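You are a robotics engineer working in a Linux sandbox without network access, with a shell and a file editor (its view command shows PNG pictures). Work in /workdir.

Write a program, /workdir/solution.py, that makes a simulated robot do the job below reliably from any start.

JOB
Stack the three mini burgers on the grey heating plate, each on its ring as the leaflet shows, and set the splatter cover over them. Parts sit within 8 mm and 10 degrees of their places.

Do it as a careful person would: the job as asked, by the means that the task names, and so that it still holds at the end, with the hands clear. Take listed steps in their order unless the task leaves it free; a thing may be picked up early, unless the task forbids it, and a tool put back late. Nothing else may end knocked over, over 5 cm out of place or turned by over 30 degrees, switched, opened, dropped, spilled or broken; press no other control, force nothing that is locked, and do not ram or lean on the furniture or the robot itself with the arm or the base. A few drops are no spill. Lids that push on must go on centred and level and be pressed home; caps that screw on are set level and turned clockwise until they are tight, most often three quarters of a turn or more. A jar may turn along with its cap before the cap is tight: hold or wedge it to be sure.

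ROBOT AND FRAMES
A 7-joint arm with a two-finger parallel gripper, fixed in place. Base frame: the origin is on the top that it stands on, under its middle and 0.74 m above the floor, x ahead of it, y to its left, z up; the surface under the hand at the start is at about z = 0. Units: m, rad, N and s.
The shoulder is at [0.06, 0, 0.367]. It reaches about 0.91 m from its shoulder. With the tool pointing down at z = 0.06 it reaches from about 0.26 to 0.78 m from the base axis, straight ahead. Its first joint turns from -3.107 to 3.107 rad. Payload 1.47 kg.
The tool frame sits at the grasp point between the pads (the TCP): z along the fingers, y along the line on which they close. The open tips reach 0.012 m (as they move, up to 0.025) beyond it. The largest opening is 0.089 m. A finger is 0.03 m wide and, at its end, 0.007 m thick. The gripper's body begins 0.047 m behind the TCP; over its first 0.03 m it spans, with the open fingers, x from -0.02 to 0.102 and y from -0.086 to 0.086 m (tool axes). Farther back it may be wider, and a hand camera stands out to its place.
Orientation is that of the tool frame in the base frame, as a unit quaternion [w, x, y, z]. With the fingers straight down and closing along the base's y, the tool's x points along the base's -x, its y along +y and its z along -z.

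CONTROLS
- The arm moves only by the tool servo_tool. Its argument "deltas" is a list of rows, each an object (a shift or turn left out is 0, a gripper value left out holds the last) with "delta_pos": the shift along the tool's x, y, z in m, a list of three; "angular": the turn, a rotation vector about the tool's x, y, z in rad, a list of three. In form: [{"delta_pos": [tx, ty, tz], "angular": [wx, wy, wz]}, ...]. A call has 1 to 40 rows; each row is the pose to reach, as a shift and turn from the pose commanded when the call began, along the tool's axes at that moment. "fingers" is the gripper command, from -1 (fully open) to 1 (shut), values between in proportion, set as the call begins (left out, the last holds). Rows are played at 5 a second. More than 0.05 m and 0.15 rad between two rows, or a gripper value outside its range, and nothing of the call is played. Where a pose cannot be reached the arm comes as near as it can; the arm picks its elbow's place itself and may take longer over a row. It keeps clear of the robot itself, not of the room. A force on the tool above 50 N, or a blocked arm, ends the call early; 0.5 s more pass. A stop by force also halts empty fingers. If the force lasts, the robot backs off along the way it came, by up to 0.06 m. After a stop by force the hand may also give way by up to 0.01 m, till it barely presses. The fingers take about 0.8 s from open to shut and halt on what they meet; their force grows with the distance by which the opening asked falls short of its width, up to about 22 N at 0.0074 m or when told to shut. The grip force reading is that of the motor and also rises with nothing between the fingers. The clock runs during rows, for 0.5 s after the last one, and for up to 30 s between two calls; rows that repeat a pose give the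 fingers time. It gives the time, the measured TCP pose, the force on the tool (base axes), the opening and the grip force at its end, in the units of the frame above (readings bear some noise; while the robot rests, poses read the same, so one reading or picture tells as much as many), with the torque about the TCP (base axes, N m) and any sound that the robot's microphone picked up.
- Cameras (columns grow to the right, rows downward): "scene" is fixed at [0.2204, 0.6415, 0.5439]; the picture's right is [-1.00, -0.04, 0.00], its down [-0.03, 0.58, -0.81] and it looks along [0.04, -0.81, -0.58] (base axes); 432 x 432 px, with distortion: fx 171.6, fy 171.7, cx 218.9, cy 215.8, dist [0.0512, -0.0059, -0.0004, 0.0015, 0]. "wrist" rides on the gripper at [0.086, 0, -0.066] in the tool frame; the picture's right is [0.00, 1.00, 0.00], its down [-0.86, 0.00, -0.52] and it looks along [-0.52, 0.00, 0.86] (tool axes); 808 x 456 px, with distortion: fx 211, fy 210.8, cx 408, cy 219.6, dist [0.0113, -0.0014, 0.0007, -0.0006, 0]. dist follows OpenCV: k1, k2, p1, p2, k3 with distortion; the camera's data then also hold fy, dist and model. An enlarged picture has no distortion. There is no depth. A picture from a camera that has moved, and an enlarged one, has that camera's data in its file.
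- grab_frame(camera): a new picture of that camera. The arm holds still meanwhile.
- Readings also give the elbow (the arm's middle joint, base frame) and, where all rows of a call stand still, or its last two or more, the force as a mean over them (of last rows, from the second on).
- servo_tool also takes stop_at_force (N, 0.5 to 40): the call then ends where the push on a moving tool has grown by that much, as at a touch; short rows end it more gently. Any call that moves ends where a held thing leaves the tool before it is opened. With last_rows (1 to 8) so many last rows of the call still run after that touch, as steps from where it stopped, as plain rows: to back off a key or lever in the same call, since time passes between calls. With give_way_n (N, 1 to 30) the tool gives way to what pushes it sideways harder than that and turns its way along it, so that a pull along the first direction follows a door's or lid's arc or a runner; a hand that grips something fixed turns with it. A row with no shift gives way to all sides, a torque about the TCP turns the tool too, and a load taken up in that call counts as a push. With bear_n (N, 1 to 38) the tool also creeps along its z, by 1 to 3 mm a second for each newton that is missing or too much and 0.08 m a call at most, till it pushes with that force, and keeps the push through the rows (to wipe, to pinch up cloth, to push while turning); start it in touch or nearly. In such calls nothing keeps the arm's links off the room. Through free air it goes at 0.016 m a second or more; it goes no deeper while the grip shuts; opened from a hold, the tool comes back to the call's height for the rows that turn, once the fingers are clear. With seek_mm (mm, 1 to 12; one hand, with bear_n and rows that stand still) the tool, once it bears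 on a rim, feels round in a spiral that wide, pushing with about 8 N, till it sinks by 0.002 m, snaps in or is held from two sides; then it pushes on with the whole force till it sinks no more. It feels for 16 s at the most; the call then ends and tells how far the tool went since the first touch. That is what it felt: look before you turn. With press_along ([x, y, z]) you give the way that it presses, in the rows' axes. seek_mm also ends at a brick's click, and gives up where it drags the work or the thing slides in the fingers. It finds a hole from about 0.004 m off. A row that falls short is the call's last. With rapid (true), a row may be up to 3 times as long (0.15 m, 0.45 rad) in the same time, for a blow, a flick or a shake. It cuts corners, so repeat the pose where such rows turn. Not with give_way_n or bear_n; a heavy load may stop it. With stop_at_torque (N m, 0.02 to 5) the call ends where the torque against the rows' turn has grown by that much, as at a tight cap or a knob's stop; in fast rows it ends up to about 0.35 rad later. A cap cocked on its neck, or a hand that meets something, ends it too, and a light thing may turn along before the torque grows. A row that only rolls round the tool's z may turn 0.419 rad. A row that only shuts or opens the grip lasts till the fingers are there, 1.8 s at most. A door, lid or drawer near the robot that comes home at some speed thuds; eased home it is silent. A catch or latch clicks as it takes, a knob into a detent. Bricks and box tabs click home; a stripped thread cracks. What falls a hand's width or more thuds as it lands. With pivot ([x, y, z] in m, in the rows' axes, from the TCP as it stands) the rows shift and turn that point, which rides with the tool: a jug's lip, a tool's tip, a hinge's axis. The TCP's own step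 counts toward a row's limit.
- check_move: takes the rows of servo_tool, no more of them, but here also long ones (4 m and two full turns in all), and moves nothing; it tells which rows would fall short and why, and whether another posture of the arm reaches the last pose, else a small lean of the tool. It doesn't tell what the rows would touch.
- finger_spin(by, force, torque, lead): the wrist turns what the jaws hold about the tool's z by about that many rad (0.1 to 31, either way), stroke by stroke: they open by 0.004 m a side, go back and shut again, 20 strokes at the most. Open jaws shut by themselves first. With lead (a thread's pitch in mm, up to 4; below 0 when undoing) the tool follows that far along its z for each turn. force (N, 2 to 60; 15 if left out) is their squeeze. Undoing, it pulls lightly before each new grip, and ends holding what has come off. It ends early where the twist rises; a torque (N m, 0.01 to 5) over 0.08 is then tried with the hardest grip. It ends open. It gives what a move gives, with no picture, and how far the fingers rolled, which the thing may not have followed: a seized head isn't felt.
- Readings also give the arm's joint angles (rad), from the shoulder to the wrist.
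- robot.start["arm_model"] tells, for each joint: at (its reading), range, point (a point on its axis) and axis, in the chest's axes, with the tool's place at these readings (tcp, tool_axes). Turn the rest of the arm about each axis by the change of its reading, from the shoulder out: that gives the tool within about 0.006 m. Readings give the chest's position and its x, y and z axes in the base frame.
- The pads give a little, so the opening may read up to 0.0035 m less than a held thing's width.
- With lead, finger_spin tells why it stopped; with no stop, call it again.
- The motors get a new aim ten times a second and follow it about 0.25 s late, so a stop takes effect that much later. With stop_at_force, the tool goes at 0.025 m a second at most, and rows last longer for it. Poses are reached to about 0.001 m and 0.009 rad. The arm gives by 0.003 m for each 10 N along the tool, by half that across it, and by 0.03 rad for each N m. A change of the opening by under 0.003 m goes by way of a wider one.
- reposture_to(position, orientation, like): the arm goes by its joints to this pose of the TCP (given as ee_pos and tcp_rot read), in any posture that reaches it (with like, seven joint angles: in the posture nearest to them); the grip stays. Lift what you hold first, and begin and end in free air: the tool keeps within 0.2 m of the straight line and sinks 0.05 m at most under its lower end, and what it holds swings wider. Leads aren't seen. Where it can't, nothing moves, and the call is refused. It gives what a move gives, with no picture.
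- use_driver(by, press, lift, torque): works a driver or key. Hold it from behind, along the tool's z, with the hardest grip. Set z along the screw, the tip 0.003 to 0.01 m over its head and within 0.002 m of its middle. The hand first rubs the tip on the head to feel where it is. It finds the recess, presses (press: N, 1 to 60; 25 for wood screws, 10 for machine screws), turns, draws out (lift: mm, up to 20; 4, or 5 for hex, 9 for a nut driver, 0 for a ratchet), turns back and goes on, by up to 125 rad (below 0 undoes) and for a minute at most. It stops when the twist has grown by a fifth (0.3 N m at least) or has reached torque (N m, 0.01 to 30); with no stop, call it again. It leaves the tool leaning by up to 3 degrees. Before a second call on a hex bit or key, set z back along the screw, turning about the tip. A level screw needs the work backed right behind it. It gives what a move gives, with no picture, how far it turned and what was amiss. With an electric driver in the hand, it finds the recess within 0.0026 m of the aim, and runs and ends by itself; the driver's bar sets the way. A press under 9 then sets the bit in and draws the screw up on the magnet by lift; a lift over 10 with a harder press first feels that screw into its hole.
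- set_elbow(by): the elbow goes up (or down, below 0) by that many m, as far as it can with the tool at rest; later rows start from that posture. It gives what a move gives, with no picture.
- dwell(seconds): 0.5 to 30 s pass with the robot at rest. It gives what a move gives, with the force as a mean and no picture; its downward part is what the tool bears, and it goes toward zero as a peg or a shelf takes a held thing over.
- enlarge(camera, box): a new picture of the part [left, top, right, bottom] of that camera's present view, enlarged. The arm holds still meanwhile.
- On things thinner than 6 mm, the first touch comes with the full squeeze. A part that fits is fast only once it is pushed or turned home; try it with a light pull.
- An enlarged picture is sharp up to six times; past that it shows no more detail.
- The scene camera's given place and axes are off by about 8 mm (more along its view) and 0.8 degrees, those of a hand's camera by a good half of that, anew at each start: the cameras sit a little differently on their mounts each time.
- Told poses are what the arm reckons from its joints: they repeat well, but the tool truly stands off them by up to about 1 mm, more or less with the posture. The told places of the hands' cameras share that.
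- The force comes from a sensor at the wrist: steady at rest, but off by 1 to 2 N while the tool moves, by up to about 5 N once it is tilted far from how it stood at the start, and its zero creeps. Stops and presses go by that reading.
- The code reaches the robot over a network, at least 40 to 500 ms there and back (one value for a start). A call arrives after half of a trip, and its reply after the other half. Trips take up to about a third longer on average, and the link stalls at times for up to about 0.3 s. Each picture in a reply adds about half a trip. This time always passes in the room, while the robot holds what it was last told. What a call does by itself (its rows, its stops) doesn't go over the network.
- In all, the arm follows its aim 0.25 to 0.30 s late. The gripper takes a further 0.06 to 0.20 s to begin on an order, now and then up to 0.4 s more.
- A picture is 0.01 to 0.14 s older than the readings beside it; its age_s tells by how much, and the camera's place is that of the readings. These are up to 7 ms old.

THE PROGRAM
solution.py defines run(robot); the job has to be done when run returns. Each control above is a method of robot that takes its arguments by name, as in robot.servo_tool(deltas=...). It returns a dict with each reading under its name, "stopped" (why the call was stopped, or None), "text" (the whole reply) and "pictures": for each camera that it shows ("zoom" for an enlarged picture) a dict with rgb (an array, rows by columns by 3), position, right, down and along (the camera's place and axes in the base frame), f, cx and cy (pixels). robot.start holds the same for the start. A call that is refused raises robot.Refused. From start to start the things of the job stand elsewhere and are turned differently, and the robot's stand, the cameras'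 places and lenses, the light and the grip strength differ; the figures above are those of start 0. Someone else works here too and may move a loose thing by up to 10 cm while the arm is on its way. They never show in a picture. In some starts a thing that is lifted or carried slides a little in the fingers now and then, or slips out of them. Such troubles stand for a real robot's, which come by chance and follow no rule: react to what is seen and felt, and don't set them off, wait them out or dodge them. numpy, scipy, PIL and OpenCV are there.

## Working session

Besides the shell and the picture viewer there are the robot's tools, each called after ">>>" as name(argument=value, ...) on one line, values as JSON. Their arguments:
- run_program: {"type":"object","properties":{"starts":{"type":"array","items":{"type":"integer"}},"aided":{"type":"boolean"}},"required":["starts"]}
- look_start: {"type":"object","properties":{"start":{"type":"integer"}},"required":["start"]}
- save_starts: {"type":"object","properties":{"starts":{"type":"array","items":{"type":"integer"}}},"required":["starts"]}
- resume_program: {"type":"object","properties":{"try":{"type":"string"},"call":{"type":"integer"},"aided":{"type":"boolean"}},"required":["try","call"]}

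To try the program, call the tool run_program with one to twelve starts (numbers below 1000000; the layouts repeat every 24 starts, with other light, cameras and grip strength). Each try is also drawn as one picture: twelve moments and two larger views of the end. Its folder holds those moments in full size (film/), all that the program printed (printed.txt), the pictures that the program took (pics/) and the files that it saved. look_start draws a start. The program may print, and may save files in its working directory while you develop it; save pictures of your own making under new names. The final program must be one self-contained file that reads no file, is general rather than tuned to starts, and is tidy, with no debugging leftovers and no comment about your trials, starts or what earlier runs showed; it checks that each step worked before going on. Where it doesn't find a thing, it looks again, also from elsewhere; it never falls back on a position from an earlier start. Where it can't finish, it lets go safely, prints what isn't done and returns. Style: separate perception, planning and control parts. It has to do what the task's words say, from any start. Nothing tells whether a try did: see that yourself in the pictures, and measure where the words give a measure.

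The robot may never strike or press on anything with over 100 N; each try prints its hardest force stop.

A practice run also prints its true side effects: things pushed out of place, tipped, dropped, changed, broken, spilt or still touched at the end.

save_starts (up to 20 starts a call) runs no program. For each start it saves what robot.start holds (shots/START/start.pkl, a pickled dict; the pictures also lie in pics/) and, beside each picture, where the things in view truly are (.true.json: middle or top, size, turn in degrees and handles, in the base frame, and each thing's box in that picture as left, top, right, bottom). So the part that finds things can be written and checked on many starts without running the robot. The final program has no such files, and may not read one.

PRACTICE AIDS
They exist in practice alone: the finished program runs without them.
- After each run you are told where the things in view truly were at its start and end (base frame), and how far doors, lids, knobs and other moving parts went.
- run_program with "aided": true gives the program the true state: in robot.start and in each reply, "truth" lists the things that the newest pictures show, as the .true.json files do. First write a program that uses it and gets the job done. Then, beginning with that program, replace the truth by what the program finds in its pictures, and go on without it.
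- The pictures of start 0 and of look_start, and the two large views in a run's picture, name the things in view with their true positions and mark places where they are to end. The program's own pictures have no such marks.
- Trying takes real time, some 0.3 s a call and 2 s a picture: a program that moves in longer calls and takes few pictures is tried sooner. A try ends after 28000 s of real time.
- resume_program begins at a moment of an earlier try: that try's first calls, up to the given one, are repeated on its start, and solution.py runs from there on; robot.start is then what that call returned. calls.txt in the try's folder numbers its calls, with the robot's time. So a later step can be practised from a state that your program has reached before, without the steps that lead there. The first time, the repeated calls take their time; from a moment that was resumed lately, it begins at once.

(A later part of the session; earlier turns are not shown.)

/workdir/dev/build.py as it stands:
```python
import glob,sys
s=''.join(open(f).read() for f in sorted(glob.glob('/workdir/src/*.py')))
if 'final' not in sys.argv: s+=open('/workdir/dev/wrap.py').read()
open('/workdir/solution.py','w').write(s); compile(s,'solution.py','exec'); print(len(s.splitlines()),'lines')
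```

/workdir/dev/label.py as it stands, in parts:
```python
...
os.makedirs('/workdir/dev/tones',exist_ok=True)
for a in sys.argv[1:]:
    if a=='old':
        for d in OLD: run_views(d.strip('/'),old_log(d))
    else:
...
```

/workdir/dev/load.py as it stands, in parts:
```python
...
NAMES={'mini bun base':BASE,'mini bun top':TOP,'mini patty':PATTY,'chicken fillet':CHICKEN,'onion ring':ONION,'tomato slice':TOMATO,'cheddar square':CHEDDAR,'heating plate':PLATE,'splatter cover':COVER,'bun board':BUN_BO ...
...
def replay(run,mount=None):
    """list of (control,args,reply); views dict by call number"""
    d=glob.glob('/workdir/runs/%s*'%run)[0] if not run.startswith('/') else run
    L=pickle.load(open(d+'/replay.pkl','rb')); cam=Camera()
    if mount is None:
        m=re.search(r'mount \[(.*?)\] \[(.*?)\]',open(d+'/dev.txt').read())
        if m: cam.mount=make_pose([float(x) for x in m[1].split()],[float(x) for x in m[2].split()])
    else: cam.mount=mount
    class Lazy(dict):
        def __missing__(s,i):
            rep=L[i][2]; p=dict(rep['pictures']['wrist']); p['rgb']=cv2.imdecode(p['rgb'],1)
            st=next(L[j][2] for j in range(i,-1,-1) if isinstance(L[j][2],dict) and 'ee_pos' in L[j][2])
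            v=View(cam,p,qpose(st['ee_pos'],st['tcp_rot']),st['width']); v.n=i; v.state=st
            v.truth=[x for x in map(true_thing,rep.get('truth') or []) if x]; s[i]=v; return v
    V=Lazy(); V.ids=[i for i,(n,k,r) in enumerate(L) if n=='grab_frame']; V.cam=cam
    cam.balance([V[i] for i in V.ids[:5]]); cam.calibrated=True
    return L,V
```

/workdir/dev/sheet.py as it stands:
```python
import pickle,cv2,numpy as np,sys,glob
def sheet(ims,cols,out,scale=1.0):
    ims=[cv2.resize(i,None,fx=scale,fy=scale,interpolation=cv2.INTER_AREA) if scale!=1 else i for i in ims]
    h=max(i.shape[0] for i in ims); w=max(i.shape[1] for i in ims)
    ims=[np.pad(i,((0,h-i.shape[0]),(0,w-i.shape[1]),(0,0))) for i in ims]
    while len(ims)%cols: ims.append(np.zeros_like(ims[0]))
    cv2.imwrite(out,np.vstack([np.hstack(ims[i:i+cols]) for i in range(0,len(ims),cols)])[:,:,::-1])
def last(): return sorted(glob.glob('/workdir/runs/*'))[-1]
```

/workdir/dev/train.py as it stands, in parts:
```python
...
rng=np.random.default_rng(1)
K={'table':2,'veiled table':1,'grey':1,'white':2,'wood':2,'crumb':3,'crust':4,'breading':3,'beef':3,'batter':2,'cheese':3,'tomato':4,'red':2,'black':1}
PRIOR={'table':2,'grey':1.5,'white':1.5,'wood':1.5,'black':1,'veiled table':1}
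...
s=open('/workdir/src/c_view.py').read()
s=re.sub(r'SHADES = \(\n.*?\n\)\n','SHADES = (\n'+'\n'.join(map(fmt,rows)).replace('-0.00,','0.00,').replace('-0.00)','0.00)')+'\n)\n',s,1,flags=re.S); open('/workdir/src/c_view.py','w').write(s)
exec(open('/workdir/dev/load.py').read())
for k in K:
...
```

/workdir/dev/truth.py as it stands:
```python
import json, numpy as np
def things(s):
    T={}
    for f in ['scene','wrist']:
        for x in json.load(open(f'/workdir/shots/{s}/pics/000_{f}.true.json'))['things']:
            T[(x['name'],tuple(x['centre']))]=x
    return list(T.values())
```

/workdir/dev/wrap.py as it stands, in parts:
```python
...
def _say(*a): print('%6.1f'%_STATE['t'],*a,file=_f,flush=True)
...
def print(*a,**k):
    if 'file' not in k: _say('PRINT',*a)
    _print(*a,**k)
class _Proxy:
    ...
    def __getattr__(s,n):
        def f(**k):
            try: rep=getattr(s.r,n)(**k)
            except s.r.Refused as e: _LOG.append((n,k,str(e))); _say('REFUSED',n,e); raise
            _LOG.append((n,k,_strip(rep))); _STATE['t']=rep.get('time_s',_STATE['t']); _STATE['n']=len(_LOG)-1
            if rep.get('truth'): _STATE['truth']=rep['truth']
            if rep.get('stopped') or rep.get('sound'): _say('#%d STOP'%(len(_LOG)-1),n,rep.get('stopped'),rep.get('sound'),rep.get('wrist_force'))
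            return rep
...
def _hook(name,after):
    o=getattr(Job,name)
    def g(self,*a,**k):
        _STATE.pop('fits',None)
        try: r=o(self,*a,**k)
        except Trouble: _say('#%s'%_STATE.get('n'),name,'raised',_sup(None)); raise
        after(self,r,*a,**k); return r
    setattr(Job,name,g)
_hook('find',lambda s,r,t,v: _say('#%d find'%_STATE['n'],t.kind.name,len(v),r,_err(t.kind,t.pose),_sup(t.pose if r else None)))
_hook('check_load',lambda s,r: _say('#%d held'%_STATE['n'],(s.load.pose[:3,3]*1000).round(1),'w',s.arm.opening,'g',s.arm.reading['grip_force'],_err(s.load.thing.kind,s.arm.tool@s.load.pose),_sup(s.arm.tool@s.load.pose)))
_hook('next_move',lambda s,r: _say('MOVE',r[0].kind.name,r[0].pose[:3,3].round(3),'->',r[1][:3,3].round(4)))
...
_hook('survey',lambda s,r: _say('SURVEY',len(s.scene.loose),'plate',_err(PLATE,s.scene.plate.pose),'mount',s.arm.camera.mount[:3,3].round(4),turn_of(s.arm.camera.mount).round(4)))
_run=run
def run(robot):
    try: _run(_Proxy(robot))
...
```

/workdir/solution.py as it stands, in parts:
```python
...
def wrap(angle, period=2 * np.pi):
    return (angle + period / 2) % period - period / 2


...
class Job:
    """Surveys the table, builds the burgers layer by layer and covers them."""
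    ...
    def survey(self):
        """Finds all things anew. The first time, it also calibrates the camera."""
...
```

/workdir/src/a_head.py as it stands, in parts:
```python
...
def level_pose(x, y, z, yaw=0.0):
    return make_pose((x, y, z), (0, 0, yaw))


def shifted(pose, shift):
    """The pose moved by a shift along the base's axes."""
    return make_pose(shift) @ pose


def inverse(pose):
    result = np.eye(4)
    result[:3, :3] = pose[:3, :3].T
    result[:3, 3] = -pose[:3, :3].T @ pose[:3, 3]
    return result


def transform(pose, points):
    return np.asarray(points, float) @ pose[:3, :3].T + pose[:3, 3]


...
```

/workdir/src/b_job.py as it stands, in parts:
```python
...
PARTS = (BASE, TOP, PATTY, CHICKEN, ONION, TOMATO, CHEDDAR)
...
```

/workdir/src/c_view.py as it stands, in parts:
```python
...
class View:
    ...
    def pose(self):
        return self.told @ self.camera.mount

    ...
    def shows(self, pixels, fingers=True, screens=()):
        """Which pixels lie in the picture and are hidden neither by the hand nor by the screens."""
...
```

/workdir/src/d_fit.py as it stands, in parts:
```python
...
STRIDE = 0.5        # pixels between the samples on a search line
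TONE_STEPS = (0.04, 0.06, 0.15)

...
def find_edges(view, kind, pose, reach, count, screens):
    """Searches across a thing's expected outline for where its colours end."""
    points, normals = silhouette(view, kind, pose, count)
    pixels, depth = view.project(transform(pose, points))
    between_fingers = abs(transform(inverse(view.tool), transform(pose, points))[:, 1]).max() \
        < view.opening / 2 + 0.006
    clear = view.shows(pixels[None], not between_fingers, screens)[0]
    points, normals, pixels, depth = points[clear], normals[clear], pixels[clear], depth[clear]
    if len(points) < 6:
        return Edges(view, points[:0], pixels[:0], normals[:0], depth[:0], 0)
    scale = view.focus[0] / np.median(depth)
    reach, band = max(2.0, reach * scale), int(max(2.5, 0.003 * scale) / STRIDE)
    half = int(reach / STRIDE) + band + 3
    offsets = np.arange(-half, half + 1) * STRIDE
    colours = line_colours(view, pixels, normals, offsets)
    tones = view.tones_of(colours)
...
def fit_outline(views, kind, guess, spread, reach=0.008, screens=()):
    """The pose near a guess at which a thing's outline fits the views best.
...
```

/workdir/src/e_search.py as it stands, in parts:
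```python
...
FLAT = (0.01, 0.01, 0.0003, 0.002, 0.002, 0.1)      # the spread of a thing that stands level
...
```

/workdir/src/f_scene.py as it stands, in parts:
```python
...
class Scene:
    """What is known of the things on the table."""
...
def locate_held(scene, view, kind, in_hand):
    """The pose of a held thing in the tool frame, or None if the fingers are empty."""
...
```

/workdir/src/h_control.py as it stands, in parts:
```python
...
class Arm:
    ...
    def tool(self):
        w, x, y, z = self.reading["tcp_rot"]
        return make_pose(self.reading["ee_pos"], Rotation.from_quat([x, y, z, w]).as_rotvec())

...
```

```bash
cd /workdir && cat > /tmp/a.py <<'EOF'
exec(open('/workdir/dev/load.py').read())
L,V=replay('010')
for c in (64,152,193,361,492,372):
    for i in range(c-2,c+2):
        n,k,r=L[i]
        if 'time_s' in r: print(i,n,len(k.get('deltas',[])),k.get('fingers') and round(.0445*(1-k['fingers']),4),'t',r['time_s'],'z',r['ee_pos'][2],'w',r['width'],'g',r['grip_force'],r['wrist_force'],(r['stopped'] or '')[:30])
    print()
EOF
python /tmp/a.py; grep -n "ask\|grip" runs/008_start0/printed.txt | head -50 | cut -c1-150
```

```text
62 servo_tool 1 None t 114.1 z 0.0731 w 0.0717 g 0.0 [0.0, 0.0, 0.1] 
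63 servo_tool 14 None t 117.8 z 0.0332 w 0.0717 g 0.0 [0.0, -0.2, 0.1] 
64 servo_tool 1 0.0524 t 119.3 z 0.0335 w 0.0531 g 1.4 [-0.2, -0.3, 1.0] 
65 servo_tool 2 None t 121.4 z 0.0822 w 0.0518 g 0.1 [0.0, -0.1, 0.0] stopped in row 2: the held thi

150 servo_tool 1 None t 297.9 z 0.0738 w 0.071 g 0.0 [0.0, -0.1, -0.1] 
151 servo_tool 14 None t 301.5 z 0.0347 w 0.071 g 0.0 [0.2, -0.2, -0.1] 
152 servo_tool 1 0.054 t 304.1 z 0.0347 w 0.0547 g 2.2 [0.3, -0.4, 1.7] stopped in row 1: the held thi
153 servo_tool 3 None t 305.6 z 0.0815 w 0.0547 g 2.1 [0.0, 0.0, -0.3] 

191 servo_tool 1 None t 381.1 z 0.0876 w 0.0704 g 0.0 [-0.4, 0.0, -0.1] 
192 servo_tool 14 None t 384.7 z 0.0481 w 0.0704 g 0.2 [-0.2, -0.2, 0.2] 
193 servo_tool 1 0.053 t 386.2 z 0.0482 w 0.0525 g 18.3 [-0.1, -0.3, 1.1] 
194 servo_tool 2 None t 387.2 z 0.049 w 0.0541 g 1.4 [1.1, 0.2, -0.3] stopped in row 1: the held thi

359 servo_tool 1 None t 735.0 z 0.0804 w 0.0666 g 0.1 [-0.1, 0.0, -0.1] 
360 servo_tool 14 None t 738.6 z 0.0397 w 0.0666 g 0.1 [0.0, 0.0, 0.2] 
361 servo_tool 1 0.048 t 740.6 z 0.0398 w 0.0483 g 5.7 [0.0, 0.2, 0.8] 
362 servo_tool 2 None t 742.4 z 0.0891 w 0.0477 g 0.1 [-0.1, 0.0, -0.1] stopped in row 2: the held thi

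490 servo_tool 1 None t 941.3 z 0.0645 w 0.0691 g 0.0 [0.0, 0.1, 0.1] 
491 servo_tool 14 None t 945.0 z 0.0244 w 0.0691 g 0.0 [-0.1, 0.1, 0.2] 
492 servo_tool 1 0.051 t 946.8 z 0.0247 w 0.0541 g 0.0 [0.3, -0.2, 0.2] 
493 servo_tool 2 None t 947.9 z 0.0261 w 0.0512 g 0.3 [0.5, -0.4, 0.3] stopped in row 1: the held thi

370 servo_tool 1 None t 753.9 z 0.0795 w 0.0656 g 0.0 [0.1, 0.0, 0.0] 
371 servo_tool 14 None t 757.6 z 0.0398 w 0.0656 g 0.0 [0.0, -0.1, 0.1] 
372 servo_tool 1 0.048 t 759.1 z 0.0399 w 0.0493 g 2.2 [0.0, -0.1, 0.5] 
373 servo_tool 2 None t 760.5 z 0.09 w 0.0493 g 2.3 [-0.1, 0.1, -0.2] 

5:ask 0.0545 fing -0.225 21.0 [0.5246, 0.268, 0.0236] [0.001, 0.969, 0.247, 0.0] F [0.1, -0.1, 0.4] w 0.054 g 0.3 None None
16:ask 0.0545 fing -0.225 35.8 [0.4333, 0.0262, 0.0233] [0.001, 0.922, 0.387, 0.003] F [0.2, 0.1, 0.2] w 0.0544 g 0.3 None None
27:ask 0.053 fing -0.191 54.4 [0.1802, -0.3028, 0.0312] [-0.002, 0.708, -0.706, 0.006] F [0.5, 3.0, 18.3] w 0.0599 g 12.8 None None
38:ask 0.054 fing -0.213 71.9 [0.2337, -0.5134, 0.0348] [0.0, 0.825, -0.565, -0.001] F [0.1, 0.0, 0.5] w 0.0548 g 2.0 None None
49:ask 0.0485 fing -0.090 87.0 [0.4148, -0.5208, 0.0395] [-0.001, 0.708, -0.706, 0.0] F [0.1, 0.1, 0.2] w 0.0492 g 2.2 stopped in row 1: the held thin
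60:ask 0.057 fing -0.281 101.4 [0.234, -0.5136, 0.0338] [0.0, 0.825, -0.565, 0.0] F [0.1, 0.2, 0.2] w 0.0573 g 0.0 None None
61:ask 0.056 fing -0.258 103.0 [0.234, -0.5136, 0.0337] [0.0, 0.825, -0.565, 0.0] F [-0.2, 0.0, 0.1] w 0.0562 g 0.0 None None
62:ask 0.055 fing -0.236 104.3 [0.234, -0.5136, 0.0337] [0.0, 0.825, -0.565, 0.0] F [0.1, 0.0, 0.4] w 0.0555 g 0.3 None None
63:ask 0.054 fing -0.213 105.9 [0.234, -0.5136, 0.0338] [0.0, 0.825, -0.565, 0.0] F [0.1, 0.2, 0.8] w 0.0548 g 2.4 None None
64:ask 0.053 fing -0.191 106.9 [0.234, -0.5136, 0.0339] [0.0, 0.825, -0.565, 0.0] F [0.1, 0.1, 0.5] w 0.0548 g 3.3 None None
65:ask 0.052 fing -0.169 107.9 [0.234, -0.5136, 0.034] [0.0, 0.825, -0.565, 0.0] F [0.2, 0.3, 0.7] w 0.0544 g 5.3 None None
66:ask 0.05 fing -0.124 109.0 [0.234, -0.5136, 0.0342] [0.0, 0.825, -0.565, 0.0] F [0.3, 0.3, 0.8] w 0.0536 g 9.4 None None
67:ask 0.048 fing -0.079 109.8 [0.234, -0.5136, 0.0343] [0.0, 0.825, -0.565, 0.0] F [0.2, 0.3, 0.8] w 0.0533 g 11.9 None None
78:ask 0.046 fing -0.034 124.8 [0.4143, -0.4326, 0.0391] [-0.002, 0.71, -0.705, -0.002] F [0.1, -0.2, 0.5] w 0.0485 g 5.7 None None
```

```bash
cd /workdir && sed -i "s/'breading':3,'beef':3,'batter':2,'cheese':3/'breading':2,'beef':3,'batter':2,'cheese':2/; s/,s,1,flags=re.S/,s,count=1,flags=re.S/" dev/train.py && python dev/train.py | grep -E "chee|bread" && python - <<'EOF'
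p='/workdir/src/d_fit.py'; s=open(p).read()
old=s[s.index("    between_fingers = abs("):s.index("    points, normals, pixels, depth = points[clear]")]
new='''    in_hand = transform(inverse(view.tool) @ pose, points)
    gripped = np.abs(in_hand[:, 1:]).max() < view.opening / 2 + 0.02 and view.opening < kind.width + 0.004
    clear = view.shows(pixels[None], not gripped, screens)[0]
    if gripped:     # The fingers darken what lies next to them.
        clear &= (np.abs(in_hand[:, 1]) < view.opening / 2 - FINGER_SHADOW) | (np.abs(in_hand[:, 0]) > 0.023)
'''
s=s.replace(old,new).replace("TONE_STEPS =","FINGER_SHADOW = 0.007\nTONE_STEPS =")
open(p,'w').write(s)
EOF
cat > dev/fitstat.py <<'EOF'
"""errors of outline fits vs truth. usage: fitstat.py [held] [rest] runs..."""
exec(open('/workdir/dev/load.py').read())
exec(os.environ.get('X',''))
rng=np.random.default_rng(0); R={}; BAD=[]
for run in [d for a in sys.argv[1:] if a[0]=='0' for d in sorted(glob.glob('/workdir/runs/%s*'%a))]:
    L,V=replay(run)
    for i in V.ids[5:]:
        v=V[i]
        for t in v.truth:
            if t.kind not in PARTS: continue
            h=transform(inverse(v.tool),t.centre); held=abs(h-(0,0,.02)).max()<.015 and v.opening<t.kind.width+.002
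            if held and 'held' in sys.argv and t.tilt<6:
                g=inverse(v.tool)@shifted(t.pose,0*h); g[:3,3]+=rng.normal(size=3)*(.002,0,.0005)
                f=_f=None; r=locate_held(Scene(),v,t.kind,g)
                e=(transform(r,(0,0,t.kind.height/2))-h)*1000 if r is not None else np.full(3,np.nan)
                R.setdefault('held '+t.kind.name,[]).append((*e,r is not None))
                if r is None or np.abs(e).max()>2.5: BAD.append((run[-11:],i,t.kind.name,e.round(1)))
            elif not held and 'rest' in sys.argv and t.tilt==0 and np.linalg.norm(h[:2])<.07 and h[2]<.17 and not any(u is not t and u.kind in PARTS and np.linalg.norm(u.centre[:2]-t.centre[:2])<.05 and u.centre[2]>t.centre[2] for u in v.truth):
                f=fit_outline([v],t.kind,t.pose@level_pose(*rng.uniform(-.004,.004,2),0,rng.normal()*.03),FLAT,0.008)
                e=(f.pose[:3,3]-t.pose[:3,3])*1000; R.setdefault('rest '+t.kind.name,[]).append((*(v.tool[:3,:3].T@e),f.support))
                if f.support<.55 or np.abs(e).max()>2: BAD.append((run[-11:],i,t.kind.name,e.round(1),round(f.support,2)))
        del V[i]
for k,x in sorted(R.items()):
    x=np.array(x); print('%-20s n %3d mean'%(k,len(x)),np.nanmean(x[:,:3],0).round(1),'sd',np.nanstd(x[:,:3],0).round(1),'max %.1f'%np.nanmax(np.abs(x[:,:3])),'sup mean %.2f min %.2f'%(x[:,3].mean(),x[:,3].min()))
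for b in BAD[:int(os.environ.get('N',15))]: print(*b)
EOF
time python dev/fitstat.py held rest 010
```

```text
crust         own 0.76  <.3: 0.100 {'breading': 0.12, 'wood': 0.04, 'batter': 0.04}
breading      own 0.86  <.3: 0.056 {'crust': 0.11}
cheese        own 0.93  <.3: 0.049 {'batter': 0.02, 'crust': 0.02}
held bun base        n   8 mean [-0.7  0.   1.9] sd [0.8 0.3 0.9] max 3.4 sup mean 1.00 min 1.00
held bun top         n   2 mean [-3.8  0.7  2.6] sd [3.4 0.  1.5] max 7.2 sup mean 1.00 min 1.00
held cheddar square  n   6 mean [-0.7  0.1  1.7] sd [0.8 0.1 0.5] max 2.4 sup mean 1.00 min 1.00
held chicken fillet  n   5 mean [0.1 0.1 0.7] sd [0.7 0.2 0.7] max 1.8 sup mean 1.00 min 1.00
held onion ring      n   3 mean [ 0.6 -0.1  0.6] sd [0.2 0.1 0.2] max 0.8 sup mean 1.00 min 1.00
held patty           n   7 mean [-0.3 -0.   0.8] sd [0.6 0.2 0.7] max 1.8 sup mean 1.00 min 1.00
held tomato slice    n   4 mean [-1.5 -0.   1.5] sd [0.7 0.2 0.6] max 2.7 sup mean 1.00 min 1.00
rest bun base        n  30 mean [ 1.3  0.  -0.1] sd [2.8 0.4 1. ] max 15.9 sup mean 0.94 min 0.00
rest bun top         n   6 mean [-0.1  0.3 -0.2] sd [0.4 0.2 0.1] max 0.8 sup mean 0.96 min 0.88
rest cheddar square  n  13 mean [-0.1 -0.1  0.2] sd [0.5 0.2 0.1] max 1.0 sup mean 0.94 min 0.78
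rest chicken fillet  n  10 mean [ 1.1 -0.  -0.1] sd [0.3 0.6 0.2] max 1.6 sup mean 0.94 min 0.81
rest onion ring      n   4 mean [ 0.6  0.1 -0.1] sd [0.2 0.3 0.1] max 0.7 sup mean 0.96 min 0.92
rest patty           n  18 mean [ 0.8  0.1 -0.1] sd [0.5 0.4 0.1] max 1.8 sup mean 0.89 min 0.75
rest tomato slice    n  12 mean [0.7 0.  0.1] sd [0.5 0.4 0. ] max 1.5 sup mean 0.88 min 0.70
/010_start3 34 bun top [-7.2  0.7  4. ]
/010_start3 51 bun base [-1.9  0.2  2.5]
/010_start3 88 bun base [-0.8  0.   2.6]
/010_start3 105 bun base [-1.4 -0.2  3.4]
/010_start3 159 bun base [ 6.  15.8 -0. ] 0.28
/010_start3 282 bun base [ 2.4 -0.7  0. ] 0.0
/010_start3 472 tomato slice [-2.7  0.1  2.3]
real	0m4.937s
user	0m5.215s
sys	0m0.737s
```

```bash
cd /workdir && cat > /tmp/a.py <<'EOF'
exec(open('/workdir/dev/load.py').read())
from truth import things
for s in range(24):
    T=things(s); n=Counter(t['name'] for t in T)
    pl=[t for t in T if t['name']=='heating plate'][0]
    print(s,sum(v for k,v in n.items() if NAMES.get(k) in PARTS),{k:[ (np.round(t['centre'][:2],2).tolist(),round(t['yaw'])) for t in T if t['name']==k] for k in n if NAMES.get(k) not in PARTS})
EOF
python /tmp/a.py | cut -c1-260
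```

```text
0 15 {'heating plate': [([0.27, -0.2], -90)]}
1 15 {'heating plate': [([0.27, -0.2], -90)]}
2 15 {'heating plate': [([0.24, -0.12], -90)]}
3 15 {'heating plate': [([0.28, 0.06], -94)]}
4 15 {'heating plate': [([0.29, -0.06], -89)]}
5 15 {'heating plate': [([0.28, -0.25], -95)]}
6 15 {'heating plate': [([0.25, -0.14], -93)]}
7 15 {'heating plate': [([0.33, 0.11], 146)]}
8 15 {'heating plate': [([0.31, -0.2], -89)]}
9 15 {'heating plate': [([0.29, -0.2], -86)]}
10 15 {'heating plate': [([0.29, -0.26], -90)]}
11 15 {'heating plate': [([0.29, 0.06], -43)]}
12 15 {'heating plate': [([0.29, -0.21], -92)]}
13 15 {'heating plate': [([0.27, -0.05], -90)]}
14 15 {'heating plate': [([0.26, -0.05], -92)]}
15 15 {'heating plate': [([0.28, 0.14], -96)]}
16 15 {'heating plate': [([0.24, 0.06], -93)]}
17 15 {'heating plate': [([0.29, -0.21], -84)]}
18 15 {'heating plate': [([0.25, 0.14], -97)]}
19 15 {'heating plate': [([0.29, -0.14], -91)]}
20 15 {'heating plate': [([0.28, 0.26], -91)]}
21 15 {'heating plate': [([0.27, -0.15], -90)]}
22 15 {'heating plate': [([0.29, 0.16], -85)]}
23 15 {'heating plate': [([0.24, 0.16], -98)]}
```

```bash
cd /workdir && cat > dev/survey_only.py <<'EOF'

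def _work(self):
    try: self.survey()
    except Trouble as t: _say('TROUBLE',t)
Job.work=_work; Job.report=lambda s: None
EOF
python - <<'EOF'
s=open('/workdir/dev/build.py').read()
s=s.replace("open('/workdir/solution.py','w')","for a in sys.argv[1:]:\n    if a!='final': s+=open('/workdir/dev/%s.py'%a).read()\nopen('/workdir/solution.py','w')")
open('/workdir/dev/build.py','w').write(s)
s=open('/workdir/dev/wrap.py').read()
s=s.replace("_run=run\n","""def _dump(s,r):
    _STATE['ns']=_STATE.get('ns',0)+1
    _pk.dump([(t.kind.name,t.pose) for t in s.scene.things()]+[('table',s.scene.table)],open('scene%d.pkl'%_STATE['ns'],'wb'))
_hook('survey',_dump)
_run=run
""")
open('/workdir/dev/wrap.py','w').write(s)
EOF
python dev/build.py survey_only
```

```text
1758 lines
```

>>> run_program(starts=[25,26,28,29,30,32,33,35,36], aided=true)

```text
start 25: the program ran to its end; ended at 34 s after 20 calls; force stops 0; side effects: none; picture: runs/011_start25/film.png
truly, at the start (base frame, m): heating plate middle [0.273, -0.2, 0.007], turned -90.0 degrees; mini bun base middle [0.311, 0.203, 0.018], turned 98.0 degrees; mini patty middle [0.591, -0.572, 0.006], turned -68.0 degrees; cheddar square middle [0.414, -0.608, 0.02], turned -90.0 degrees; tomato slice middle [0.301, -0.557, 0.015], turned -101.0 degrees; mini bun top middle [0.344, -0.001, 0.022], turned 135.0 degrees; mini bun base middle [0.475, 0.008, 0.008], turned -3.0 degrees; mini patty middle [0.245, -0.474, 0.016], turned -170.0 degrees; cheddar square middle [0.414, -0.52, 0.02], turned -90.0 degrees; mini patty middle [0.345, -0.737, 0.006], turned -101.0 degrees; mini bun top middle [0.44, 0.097, 0.012], turned -157.0 degrees; mini bun base middle [0.327, 0.336, 0.008], turned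 24.0 degrees; chicken fillet middle [0.282, -0.197, 0.014], turned 6.0 degrees; onion ring middle [0.217, -0.391, 0.016], turned 173.0 degrees; cheddar square middle [0.414, -0.432, 0.02], turned -90.0 degrees; mini bun top middle [0.417, 0.197, 0.019], turned 22.0 degrees
truly, at the end (base frame, m): heating plate middle [0.273, -0.2, 0.007], turned -90.0 degrees; mini bun base middle [0.311, 0.203, 0.018], turned 98.0 degrees; mini patty middle [0.591, -0.572, 0.006], turned -68.0 degrees; cheddar square middle [0.414, -0.608, 0.02], turned -90.0 degrees; tomato slice middle [0.301, -0.557, 0.015], turned -101.0 degrees; mini bun top middle [0.344, -0.001, 0.022], turned 135.0 degrees; mini bun base middle [0.475, 0.008, 0.008], turned -3.0 degrees; mini patty middle [0.245, -0.474, 0.016], turned -170.0 degrees; cheddar square middle [0.414, -0.52, 0.02], turned -90.0 degrees; mini patty middle [0.345, -0.737, 0.006], turned -101.0 degrees; mini bun top middle [0.44, 0.097, 0.012], turned -157.0 degrees; mini bun base middle [0.327, 0.336, 0.008], turned 24.0 degrees; chicken fillet middle [0.282, -0.197, 0.014], turned 6.0 degrees; onion ring middle [0.217, -0.391, 0.016], turned 173.0 degrees; cheddar square middle [0.414, -0.432, 0.02], turned -90.0 degrees; mini bun top middle [0.417, 0.197, 0.019], turned 22.0 degrees

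start 26: the program ran to its end; ended at 1 s after 1 calls; force stops 0; side effects: none; picture: runs/011_start26/film.png
truly, at the start (base frame, m): heating plate middle [0.236, -0.125, 0.007], turned -90.0 degrees; mini bun base middle [0.295, 0.051, 0.018], turned 162.0 degrees; mini patty middle [0.29, -0.584, 0.016], turned 87.0 degrees; cheddar square middle [0.452, -0.551, 0.02], turned -86.0 degrees; tomato slice middle [0.088, -0.269, 0.005], turned -18.0 degrees; mini bun top middle [0.22, 0.216, 0.022], turned 162.0 degrees; mini bun base middle [0.425, 0.056, 0.008], turned 67.0 degrees; mini patty middle [0.302, -0.418, 0.016], turned -79.0 degrees; cheddar square middle [0.445, -0.463, 0.02], turned -86.0 degrees; mini patty middle [0.235, -0.131, 0.012], turned 122.0 degrees; mini bun top middle [0.434, 0.155, 0.012], turned -151.0 degrees; mini bun base middle [0.49, 0.308, 0.008], turned -157.0 degrees; chicken fillet middle [0.258, -0.235, 0.014], turned 90.0 degrees; onion ring middle [0.064, -0.483, 0.006], turned -86.0 degrees; cheddar square middle [0.439, -0.375, 0.02], turned -86.0 degrees; mini bun top middle [0.213, 0.348, 0.018], turned 76.0 degrees
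truly, at the end (base frame, m): heating plate middle [0.236, -0.125, 0.007], turned -90.0 degrees; mini bun base middle [0.295, 0.051, 0.018], turned 162.0 degrees; mini patty middle [0.29, -0.584, 0.016], turned 87.0 degrees; cheddar square middle [0.452, -0.551, 0.02], turned -86.0 degrees; tomato slice middle [0.088, -0.269, 0.005], turned -18.0 degrees; mini bun top middle [0.22, 0.216, 0.022], turned 162.0 degrees; mini bun base middle [0.425, 0.056, 0.008], turned 67.0 degrees; mini patty middle [0.302, -0.418, 0.016], turned -79.0 degrees; cheddar square middle [0.445, -0.463, 0.02], turned -86.0 degrees; mini patty middle [0.235, -0.131, 0.012], turned 122.0 degrees; mini bun top middle [0.434, 0.155, 0.012], turned -151.0 degrees; mini bun base middle [0.49, 0.308, 0.008], turned -157.0 degrees; chicken fillet middle [0.258, -0.235, 0.014], turned 90.0 degrees; onion ring middle [0.064, -0.483, 0.006], turned -86.0 degrees; cheddar square middle [0.439, -0.375, 0.02], turned -86.0 degrees; mini bun top middle [0.213, 0.348, 0.018], turned 76.0 degrees

start 28: the program ran to its end; ended at 1 s after 1 calls; force stops 0; side effects: none; picture: runs/011_start28/film.png
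truly, at the start (base frame, m): heating plate middle [0.289, -0.061, 0.007], turned -89.0 degrees; mini bun base middle [0.52, 0.214, 0.008], turned 59.0 degrees; mini patty middle [0.127, -0.238, 0.006], turned -171.0 degrees; cheddar square middle [0.414, -0.458, 0.02], turned -90.0 degrees; tomato slice middle [0.247, -0.501, 0.015], turned -96.0 degrees; mini bun top middle [0.428, 0.128, 0.012], turned -1.0 degrees; mini bun base middle [0.211, 0.452, 0.008], turned 77.0 degrees; mini patty middle [0.268, -0.042, 0.012], turned -62.0 degrees; cheddar square middle [0.414, -0.37, 0.02], turned -90.0 degrees; mini patty middle [0.353, -0.575, 0.006], turned 116.0 degrees; mini bun top middle [0.137, 0.298, 0.022], turned 133.0 degrees; mini bun base middle [0.351, 0.141, 0.008], turned -176.0 degrees; chicken fillet middle [0.491, -0.341, 0.008], turned -25.0 degrees; onion ring middle [0.208, -0.418, 0.016], turned -38.0 degrees; cheddar square middle [0.414, -0.282, 0.02], turned -90.0 degrees; mini bun top middle [0.295, 0.41, 0.02], turned 121.0 degrees
truly, at the end (base frame, m): heating plate middle [0.289, -0.061, 0.007], turned -89.0 degrees; mini bun base middle [0.52, 0.214, 0.008], turned 59.0 degrees; mini patty middle [0.127, -0.238, 0.006], turned -171.0 degrees; cheddar square middle [0.414, -0.458, 0.02], turned -90.0 degrees; tomato slice middle [0.247, -0.501, 0.015], turned -96.0 degrees; mini bun top middle [0.428, 0.128, 0.012], turned -1.0 degrees; mini bun base middle [0.211, 0.452, 0.008], turned 77.0 degrees; mini patty middle [0.268, -0.042, 0.012], turned -62.0 degrees; cheddar square middle [0.414, -0.37, 0.02], turned -90.0 degrees; mini patty middle [0.353, -0.575, 0.006], turned 116.0 degrees; mini bun top middle [0.137, 0.298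, 0.022], turned 133.0 degrees; mini bun base middle [0.351, 0.141, 0.008], turned -176.0 degrees; chicken fillet middle [0.491, -0.341, 0.008], turned -25.0 degrees; onion ring middle [0.208, -0.418, 0.016], turned -38.0 degrees; cheddar square middle [0.414, -0.282, 0.02], turned -90.0 degrees; mini bun top middle [0.295, 0.41, 0.02], turned 121.0 degrees

start 29: the program ran to its end; ended at 1 s after 1 calls; force stops 0; side effects: none; picture: runs/011_start29/film.png
truly, at the start (base frame, m): heating plate middle [0.276, -0.246, 0.007], turned -95.0 degrees; mini bun base middle [0.234, 0.028, 0.018], turned -13.0 degrees; mini patty middle [0.125, -0.608, 0.006], turned -173.0 degrees; cheddar square middle [0.414, -0.658, 0.02], turned -90.0 degrees; tomato slice middle [0.089, -0.514, 0.005], turned -165.0 degrees; mini bun top middle [0.3, -0.186, 0.018], turned 73.0 degrees; mini bun base middle [0.424, 0.219, 0.018], turned 163.0 degrees; mini patty middle [0.332, -0.572, 0.016], turned -123.0 degrees; cheddar square middle [0.414, -0.57, 0.02], turned -90.0 degrees; mini patty middle [0.318, -0.677, 0.016], turned -167.0 degrees; mini bun top middle [0.401, 0.076, 0.022], turned -99.0 degrees; mini bun base middle [0.473, -0.014, 0.008], turned 38.0 degrees; chicken fillet middle [0.244, -0.332, 0.016], turned -5.0 degrees; onion ring middle [0.519, -0.532, 0.006], turned -139.0 degrees; cheddar square middle [0.414, -0.482, 0.02], turned -90.0 degrees; mini bun top middle [0.346, 0.254, 0.018], turned 23.0 degrees
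truly, at the end (base frame, m): heating plate middle [0.276, -0.246, 0.007], turned -95.0 degrees; mini bun base middle [0.234, 0.028, 0.018], turned -13.0 degrees; mini patty middle [0.125, -0.608, 0.006], turned -173.0 degrees; cheddar square middle [0.414, -0.658, 0.02], turned -90.0 degrees; tomato slice middle [0.089, -0.514, 0.005], turned -165.0 degrees; mini bun top middle [0.3, -0.186, 0.018], turned 73.0 degrees; mini bun base middle [0.424, 0.219, 0.018], turned 163.0 degrees; mini patty middle [0.332, -0.572, 0.016], turned -123.0 degrees; cheddar square middle [0.414, -0.57, 0.02], turned -90.0 degrees; mini patty middle [0.318, -0.677, 0.016], turned -167.0 degrees; mini bun top middle [0.401, 0.076, 0.022], turned -99.0 degrees; mini bun base middle [0.473, -0.014, 0.008], turned 38.0 degrees; chicken fillet middle [0.244, -0.332, 0.016], turned -5.0 degrees; onion ring middle [0.519, -0.532, 0.006], turned -139.0 degrees; cheddar square middle [0.414, -0.482, 0.02], turned -90.0 degrees; mini bun top middle [0.346, 0.254, 0.018], turned 23.0 degrees

start 30: the program ran to its end; ended at 41 s after 22 calls; force stops 0; side effects: none; picture: runs/011_start30/film.png
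truly, at the start (base frame, m): heating plate middle [0.254, -0.143, 0.007], turned -93.0 degrees; mini bun base middle [0.276, -0.228, 0.016], turned 15.0 degrees; mini patty middle [0.32, -0.693, 0.006], turned 75.0 degrees; cheddar square middle [0.414, -0.558, 0.02], turned -90.0 degrees; tomato slice middle [0.231, -0.586, 0.015], turned 87.0 degrees; mini bun top middle [0.222, 0.078, 0.021], turned 25.0 degrees; mini bun base middle [0.421, 0.128, 0.008], turned 138.0 degrees; mini patty middle [0.501, -0.44, 0.006], turned 166.0 degrees; cheddar square middle [0.414, -0.47, 0.02], turned -90.0 degrees; mini patty middle [0.199, -0.344, 0.016], turned 65.0 degrees; mini bun top middle [0.271, -0.049, 0.018], turned -93.0 degrees; mini bun base middle [0.236, 0.232, 0.018], turned 150.0 degrees; chicken fillet middle [0.563, -0.346, 0.008], turned -168.0 degrees; onion ring middle [0.193, -0.461, 0.015], turned 31.0 degrees; cheddar square middle [0.414, -0.382, 0.02], turned -90.0 degrees; mini bun top middle [0.327, 0.283, 0.022], turned 170.0 degrees
truly, at the end (base frame, m): heating plate middle [0.254, -0.143, 0.007], turned -93.0 degrees; mini bun base middle [0.276, -0.228, 0.016], turned 15.0 degrees; mini patty middle [0.32, -0.693, 0.006], turned 75.0 degrees; cheddar square middle [0.414, -0.558, 0.02], turned -90.0 degrees; tomato slice middle [0.231, -0.586, 0.015], turned 87.0 degrees; mini bun top middle [0.222, 0.078, 0.021], turned 25.0 degrees; mini patty middle [0.501, -0.44, 0.006], turned 166.0 degrees; cheddar square middle [0.414, -0.47, 0.02], turned -90.0 degrees; mini patty middle [0.199, -0.344, 0.016], turned 65.0 degrees; mini bun top middle [0.271, -0.049, 0.018], turned -93.0 degrees; mini bun base middle [0.236, 0.232,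 0.018], turned 150.0 degrees; chicken fillet middle [0.563, -0.346, 0.008], turned -168.0 degrees; onion ring middle [0.193, -0.461, 0.015], turned 31.0 degrees; cheddar square middle [0.414, -0.382, 0.02], turned -90.0 degrees; mini bun top middle [0.327, 0.283, 0.022], turned 170.0 degrees; splatter cover middle [0.42, -0.157, 0.051], turned -90.0 degrees

start 32: the program ran to its end; ended at 27 s after 18 calls; force stops 0; side effects: none; picture: runs/011_start32/film.png
truly, at the start (base frame, m): heating plate middle [0.311, -0.204, 0.007], turned -89.0 degrees; mini bun base middle [0.264, 0.004, 0.018], turned 175.0 degrees; mini patty middle [0.216, -0.67, 0.012], turned 71.0 degrees; cheddar square middle [0.414, -0.608, 0.02], turned -90.0 degrees; tomato slice middle [0.528, -0.509, 0.005], turned 67.0 degrees; mini bun top middle [0.317, -0.219, 0.018], turned 144.0 degrees; mini bun base middle [0.55, 0.218, 0.008], turned -104.0 degrees; mini patty middle [0.178, -0.514, 0.012], turned 117.0 degrees; cheddar square middle [0.414, -0.52, 0.02], turned -90.0 degrees; mini patty middle [0.173, -0.277, 0.006], turned -34.0 degrees; mini bun top middle [0.432, 0.126, 0.012], turned -47.0 degrees; mini bun base middle [0.222, 0.137, 0.018], turned -174.0 degrees; chicken fillet middle [0.487, -0.708, 0.008], turned -168.0 degrees; onion ring middle [0.321, -0.556, 0.016], turned 47.0 degrees; cheddar square middle [0.414, -0.432, 0.02], turned -90.0 degrees; mini bun top middle [0.261, 0.257, 0.022], turned -69.0 degrees
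truly, at the end (base frame, m): heating plate middle [0.311, -0.204, 0.007], turned -89.0 degrees; mini bun base middle [0.264, 0.004, 0.018], turned 175.0 degrees; mini patty middle [0.216, -0.67, 0.012], turned 71.0 degrees; cheddar square middle [0.414, -0.608, 0.02], turned -90.0 degrees; tomato slice middle [0.528, -0.509, 0.005], turned 67.0 degrees; mini bun top middle [0.317, -0.219, 0.018], turned 144.0 degrees; mini bun base middle [0.55, 0.218, 0.008], turned -104.0 degrees; mini patty middle [0.178, -0.514, 0.012], turned 117.0 degrees; cheddar square middle [0.414, -0.52, 0.02], turned -90.0 degrees; mini patty middle [0.173, -0.277, 0.006], turned -34.0 degrees; mini bun top middle [0.432, 0.126, 0.012], turned -47.0 degrees; chicken fillet middle [0.487, -0.708, 0.008], turned -168.0 degrees; onion ring middle [0.321, -0.556, 0.016], turned 47.0 degrees; cheddar square middle [0.414, -0.432, 0.02], turned -90.0 degrees; mini bun top middle [0.261, 0.257, 0.022], turned -69.0 degrees; splatter cover middle [0.464, -0.212, 0.051], turned 88.0 degrees

start 33: the program ran to its end; ended at 38 s after 19 calls; force stops 0; side effects: none; picture: runs/011_start33/film.png
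truly, at the start (base frame, m): heating plate middle [0.291, -0.2, 0.007], turned -86.0 degrees; mini bun base middle [0.262, 0.097, 0.018], turned 89.0 degrees; mini patty middle [0.248, -0.521, 0.016], turned 134.0 degrees; cheddar square middle [0.414, -0.608, 0.02], turned -90.0 degrees; tomato slice middle [0.184, -0.644, 0.011], turned -177.0 degrees; mini bun top middle [0.297, -0.107, 0.018], turned 45.0 degrees; mini bun base middle [0.466, 0.016, 0.008], turned 1.0 degrees; mini patty middle [0.115, -0.166, 0.006], turned -32.0 degrees; cheddar square middle [0.414, -0.52, 0.02], turned -90.0 degrees; mini patty middle [0.09, -0.47, 0.006], turned 154.0 degrees; mini bun top middle [0.453, 0.128, 0.012], turned -105.0 degrees; mini bun base middle [0.205, 0.281, 0.018], turned -147.0 degrees; chicken fillet middle [0.278, -0.661, 0.016], turned -131.0 degrees; onion ring middle [0.537, -0.605, 0.006], turned -20.0 degrees; cheddar square middle [0.414, -0.432, 0.02], turned -90.0 degrees; mini bun top middle [0.297, 0.196, 0.022], turned -62.0 degrees
truly, at the end (base frame, m): heating plate middle [0.291, -0.2, 0.007], turned -86.0 degrees; mini patty middle [0.248, -0.521, 0.016], turned 134.0 degrees; cheddar square middle [0.414, -0.608, 0.02], turned -90.0 degrees; tomato slice middle [0.184, -0.644, 0.011], turned -177.0 degrees; mini bun top middle [0.297, -0.107, 0.018], turned 45.0 degrees; mini bun base middle [0.466, 0.016, 0.008], turned 1.0 degrees; mini patty middle [0.115, -0.166, 0.006], turned -32.0 degrees; cheddar square middle [0.414, -0.52, 0.02], turned -90.0 degrees; mini patty middle [0.09, -0.47, 0.006], turned 154.0 degrees; mini bun base middle [0.205, 0.281, 0.018], turned -147.0 degrees; chicken fillet middle [0.278, -0.661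, 0.016], turned -131.0 degrees; onion ring middle [0.537, -0.605, 0.006], turned -20.0 degrees; cheddar square middle [0.414, -0.432, 0.02], turned -90.0 degrees; splatter cover middle [0.428, -0.2, 0.051], turned -90.0 degrees; fillings board middle [0.328, -0.52, 0.009], turned -90.0 degrees; leaflet middle [0.618, -0.296, 0.133], turned -81.0 degrees

start 35: the program ran to its end; ended at 45 s after 22 calls; force stops 0; side effects: none; picture: runs/011_start35/film.png
truly, at the start (base frame, m): heating plate middle [0.291, 0.065, 0.007], turned -43.0 degrees; mini bun base middle [0.165, 0.224, 0.018], turned 130.0 degrees; mini patty middle [0.339, -0.009, 0.012], turned 44.0 degrees; cheddar square middle [0.687, -0.102, 0.02], turned -45.0 degrees; tomato slice middle [0.783, 0.01, 0.005], turned 85.0 degrees; mini bun top middle [0.286, 0.354, 0.012], turned 9.0 degrees; mini bun base middle [0.005, 0.249, 0.018], turned 5.0 degrees; mini patty middle [0.676, -0.261, 0.006], turned -104.0 degrees; cheddar square middle [0.625, -0.039, 0.02], turned -45.0 degrees; mini patty middle [0.282, 0.068, 0.012], turned -61.0 degrees; mini bun top middle [0.07, 0.569, 0.012], turned -154.0 degrees; mini bun base middle [-0.046, 0.46, 0.008], turned -4.0 degrees; chicken fillet middle [0.287, -0.112, 0.008], turned 54.0 degrees; onion ring middle [0.45, -0.298, 0.006], turned 112.0 degrees; cheddar square middle [0.563, 0.023, 0.02], turned -45.0 degrees; mini bun top middle [0.214, 0.434, 0.012], turned 110.0 degrees
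truly, at the end (base frame, m): heating plate middle [0.291, 0.065, 0.007], turned -43.0 degrees; mini bun base middle [0.165, 0.224, 0.018], turned 130.0 degrees; mini patty middle [0.339, -0.009, 0.012], turned 44.0 degrees; cheddar square middle [0.687, -0.102, 0.02], turned -45.0 degrees; tomato slice middle [0.783, 0.01, 0.005], turned 85.0 degrees; mini bun top middle [0.286, 0.354, 0.012], turned 9.0 degrees; mini bun base middle [0.005, 0.249, 0.018], turned 5.0 degrees; mini patty middle [0.676, -0.261, 0.006], turned -104.0 degrees; cheddar square middle [0.625, -0.039, 0.02], turned -45.0 degrees; mini patty middle [0.282, 0.068, 0.012], turned -61.0 degrees; mini bun top middle [0.07, 0.569, 0.012], turned -154.0 degrees; mini bun base middle [-0.046, 0.46, 0.008], turned -4.0 degrees; chicken fillet middle [0.287, -0.112, 0.008], turned 54.0 degrees; onion ring middle [0.45, -0.298, 0.006], turned 112.0 degrees; cheddar square middle [0.563, 0.023, 0.02], turned -45.0 degrees; mini bun top middle [0.214, 0.434, 0.012], turned 110.0 degrees

start 36: the program ran to its end; ended at 1 s after 1 calls; force stops 0; side effects: none; picture: runs/011_start36/film.png
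truly, at the start (base frame, m): heating plate middle [0.293, -0.212, 0.007], turned -92.0 degrees; mini bun base middle [0.283, -0.144, 0.014], turned -130.0 degrees; mini patty middle [0.115, -0.598, 0.006], turned -174.0 degrees; cheddar square middle [0.414, -0.608, 0.02], turned -90.0 degrees; tomato slice middle [0.393, -0.736, 0.005], turned 73.0 degrees; mini bun top middle [0.383, 0.163, 0.022], turned -123.0 degrees; mini bun base middle [0.325, 0.305, 0.008], turned 47.0 degrees; mini patty middle [0.063, -0.415, 0.006], turned 4.0 degrees; cheddar square middle [0.414, -0.52, 0.02], turned -90.0 degrees; mini patty middle [0.176, -0.333, 0.006], turned 76.0 degrees; mini bun top middle [0.454, 0.044, 0.012], turned -144.0 degrees; mini bun base middle [0.268, 0.018, 0.018], turned -149.0 degrees; chicken fillet middle [0.266, -0.325, 0.016], turned -170.0 degrees; onion ring middle [0.533, -0.654, 0.006], turned -146.0 degrees; cheddar square middle [0.414, -0.432, 0.02], turned -90.0 degrees; mini bun top middle [0.489, 0.251, 0.012], turned -103.0 degrees
truly, at the end (base frame, m): heating plate middle [0.293, -0.212, 0.007], turned -92.0 degrees; mini bun base middle [0.283, -0.144, 0.014], turned -130.0 degrees; mini patty middle [0.115, -0.598, 0.006], turned -174.0 degrees; cheddar square middle [0.414, -0.608, 0.02], turned -90.0 degrees; tomato slice middle [0.393, -0.736, 0.005], turned 73.0 degrees; mini bun top middle [0.383, 0.163, 0.022], turned -123.0 degrees; mini bun base middle [0.325, 0.305, 0.008], turned 47.0 degrees; mini patty middle [0.063, -0.415, 0.006], turned 4.0 degrees; cheddar square middle [0.414, -0.52, 0.02], turned -90.0 degrees; mini patty middle [0.176, -0.333, 0.006], turned 76.0 degrees; mini bun top middle [0.454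, 0.044, 0.012], turned -144.0 degrees; mini bun base middle [0.268, 0.018, 0.018], turned -149.0 degrees; chicken fillet middle [0.266, -0.325, 0.016], turned -170.0 degrees; onion ring middle [0.533, -0.654, 0.006], turned -146.0 degrees; cheddar square middle [0.414, -0.432, 0.02], turned -90.0 degrees; mini bun top middle [0.489, 0.251, 0.012], turned -103.0 degrees
```

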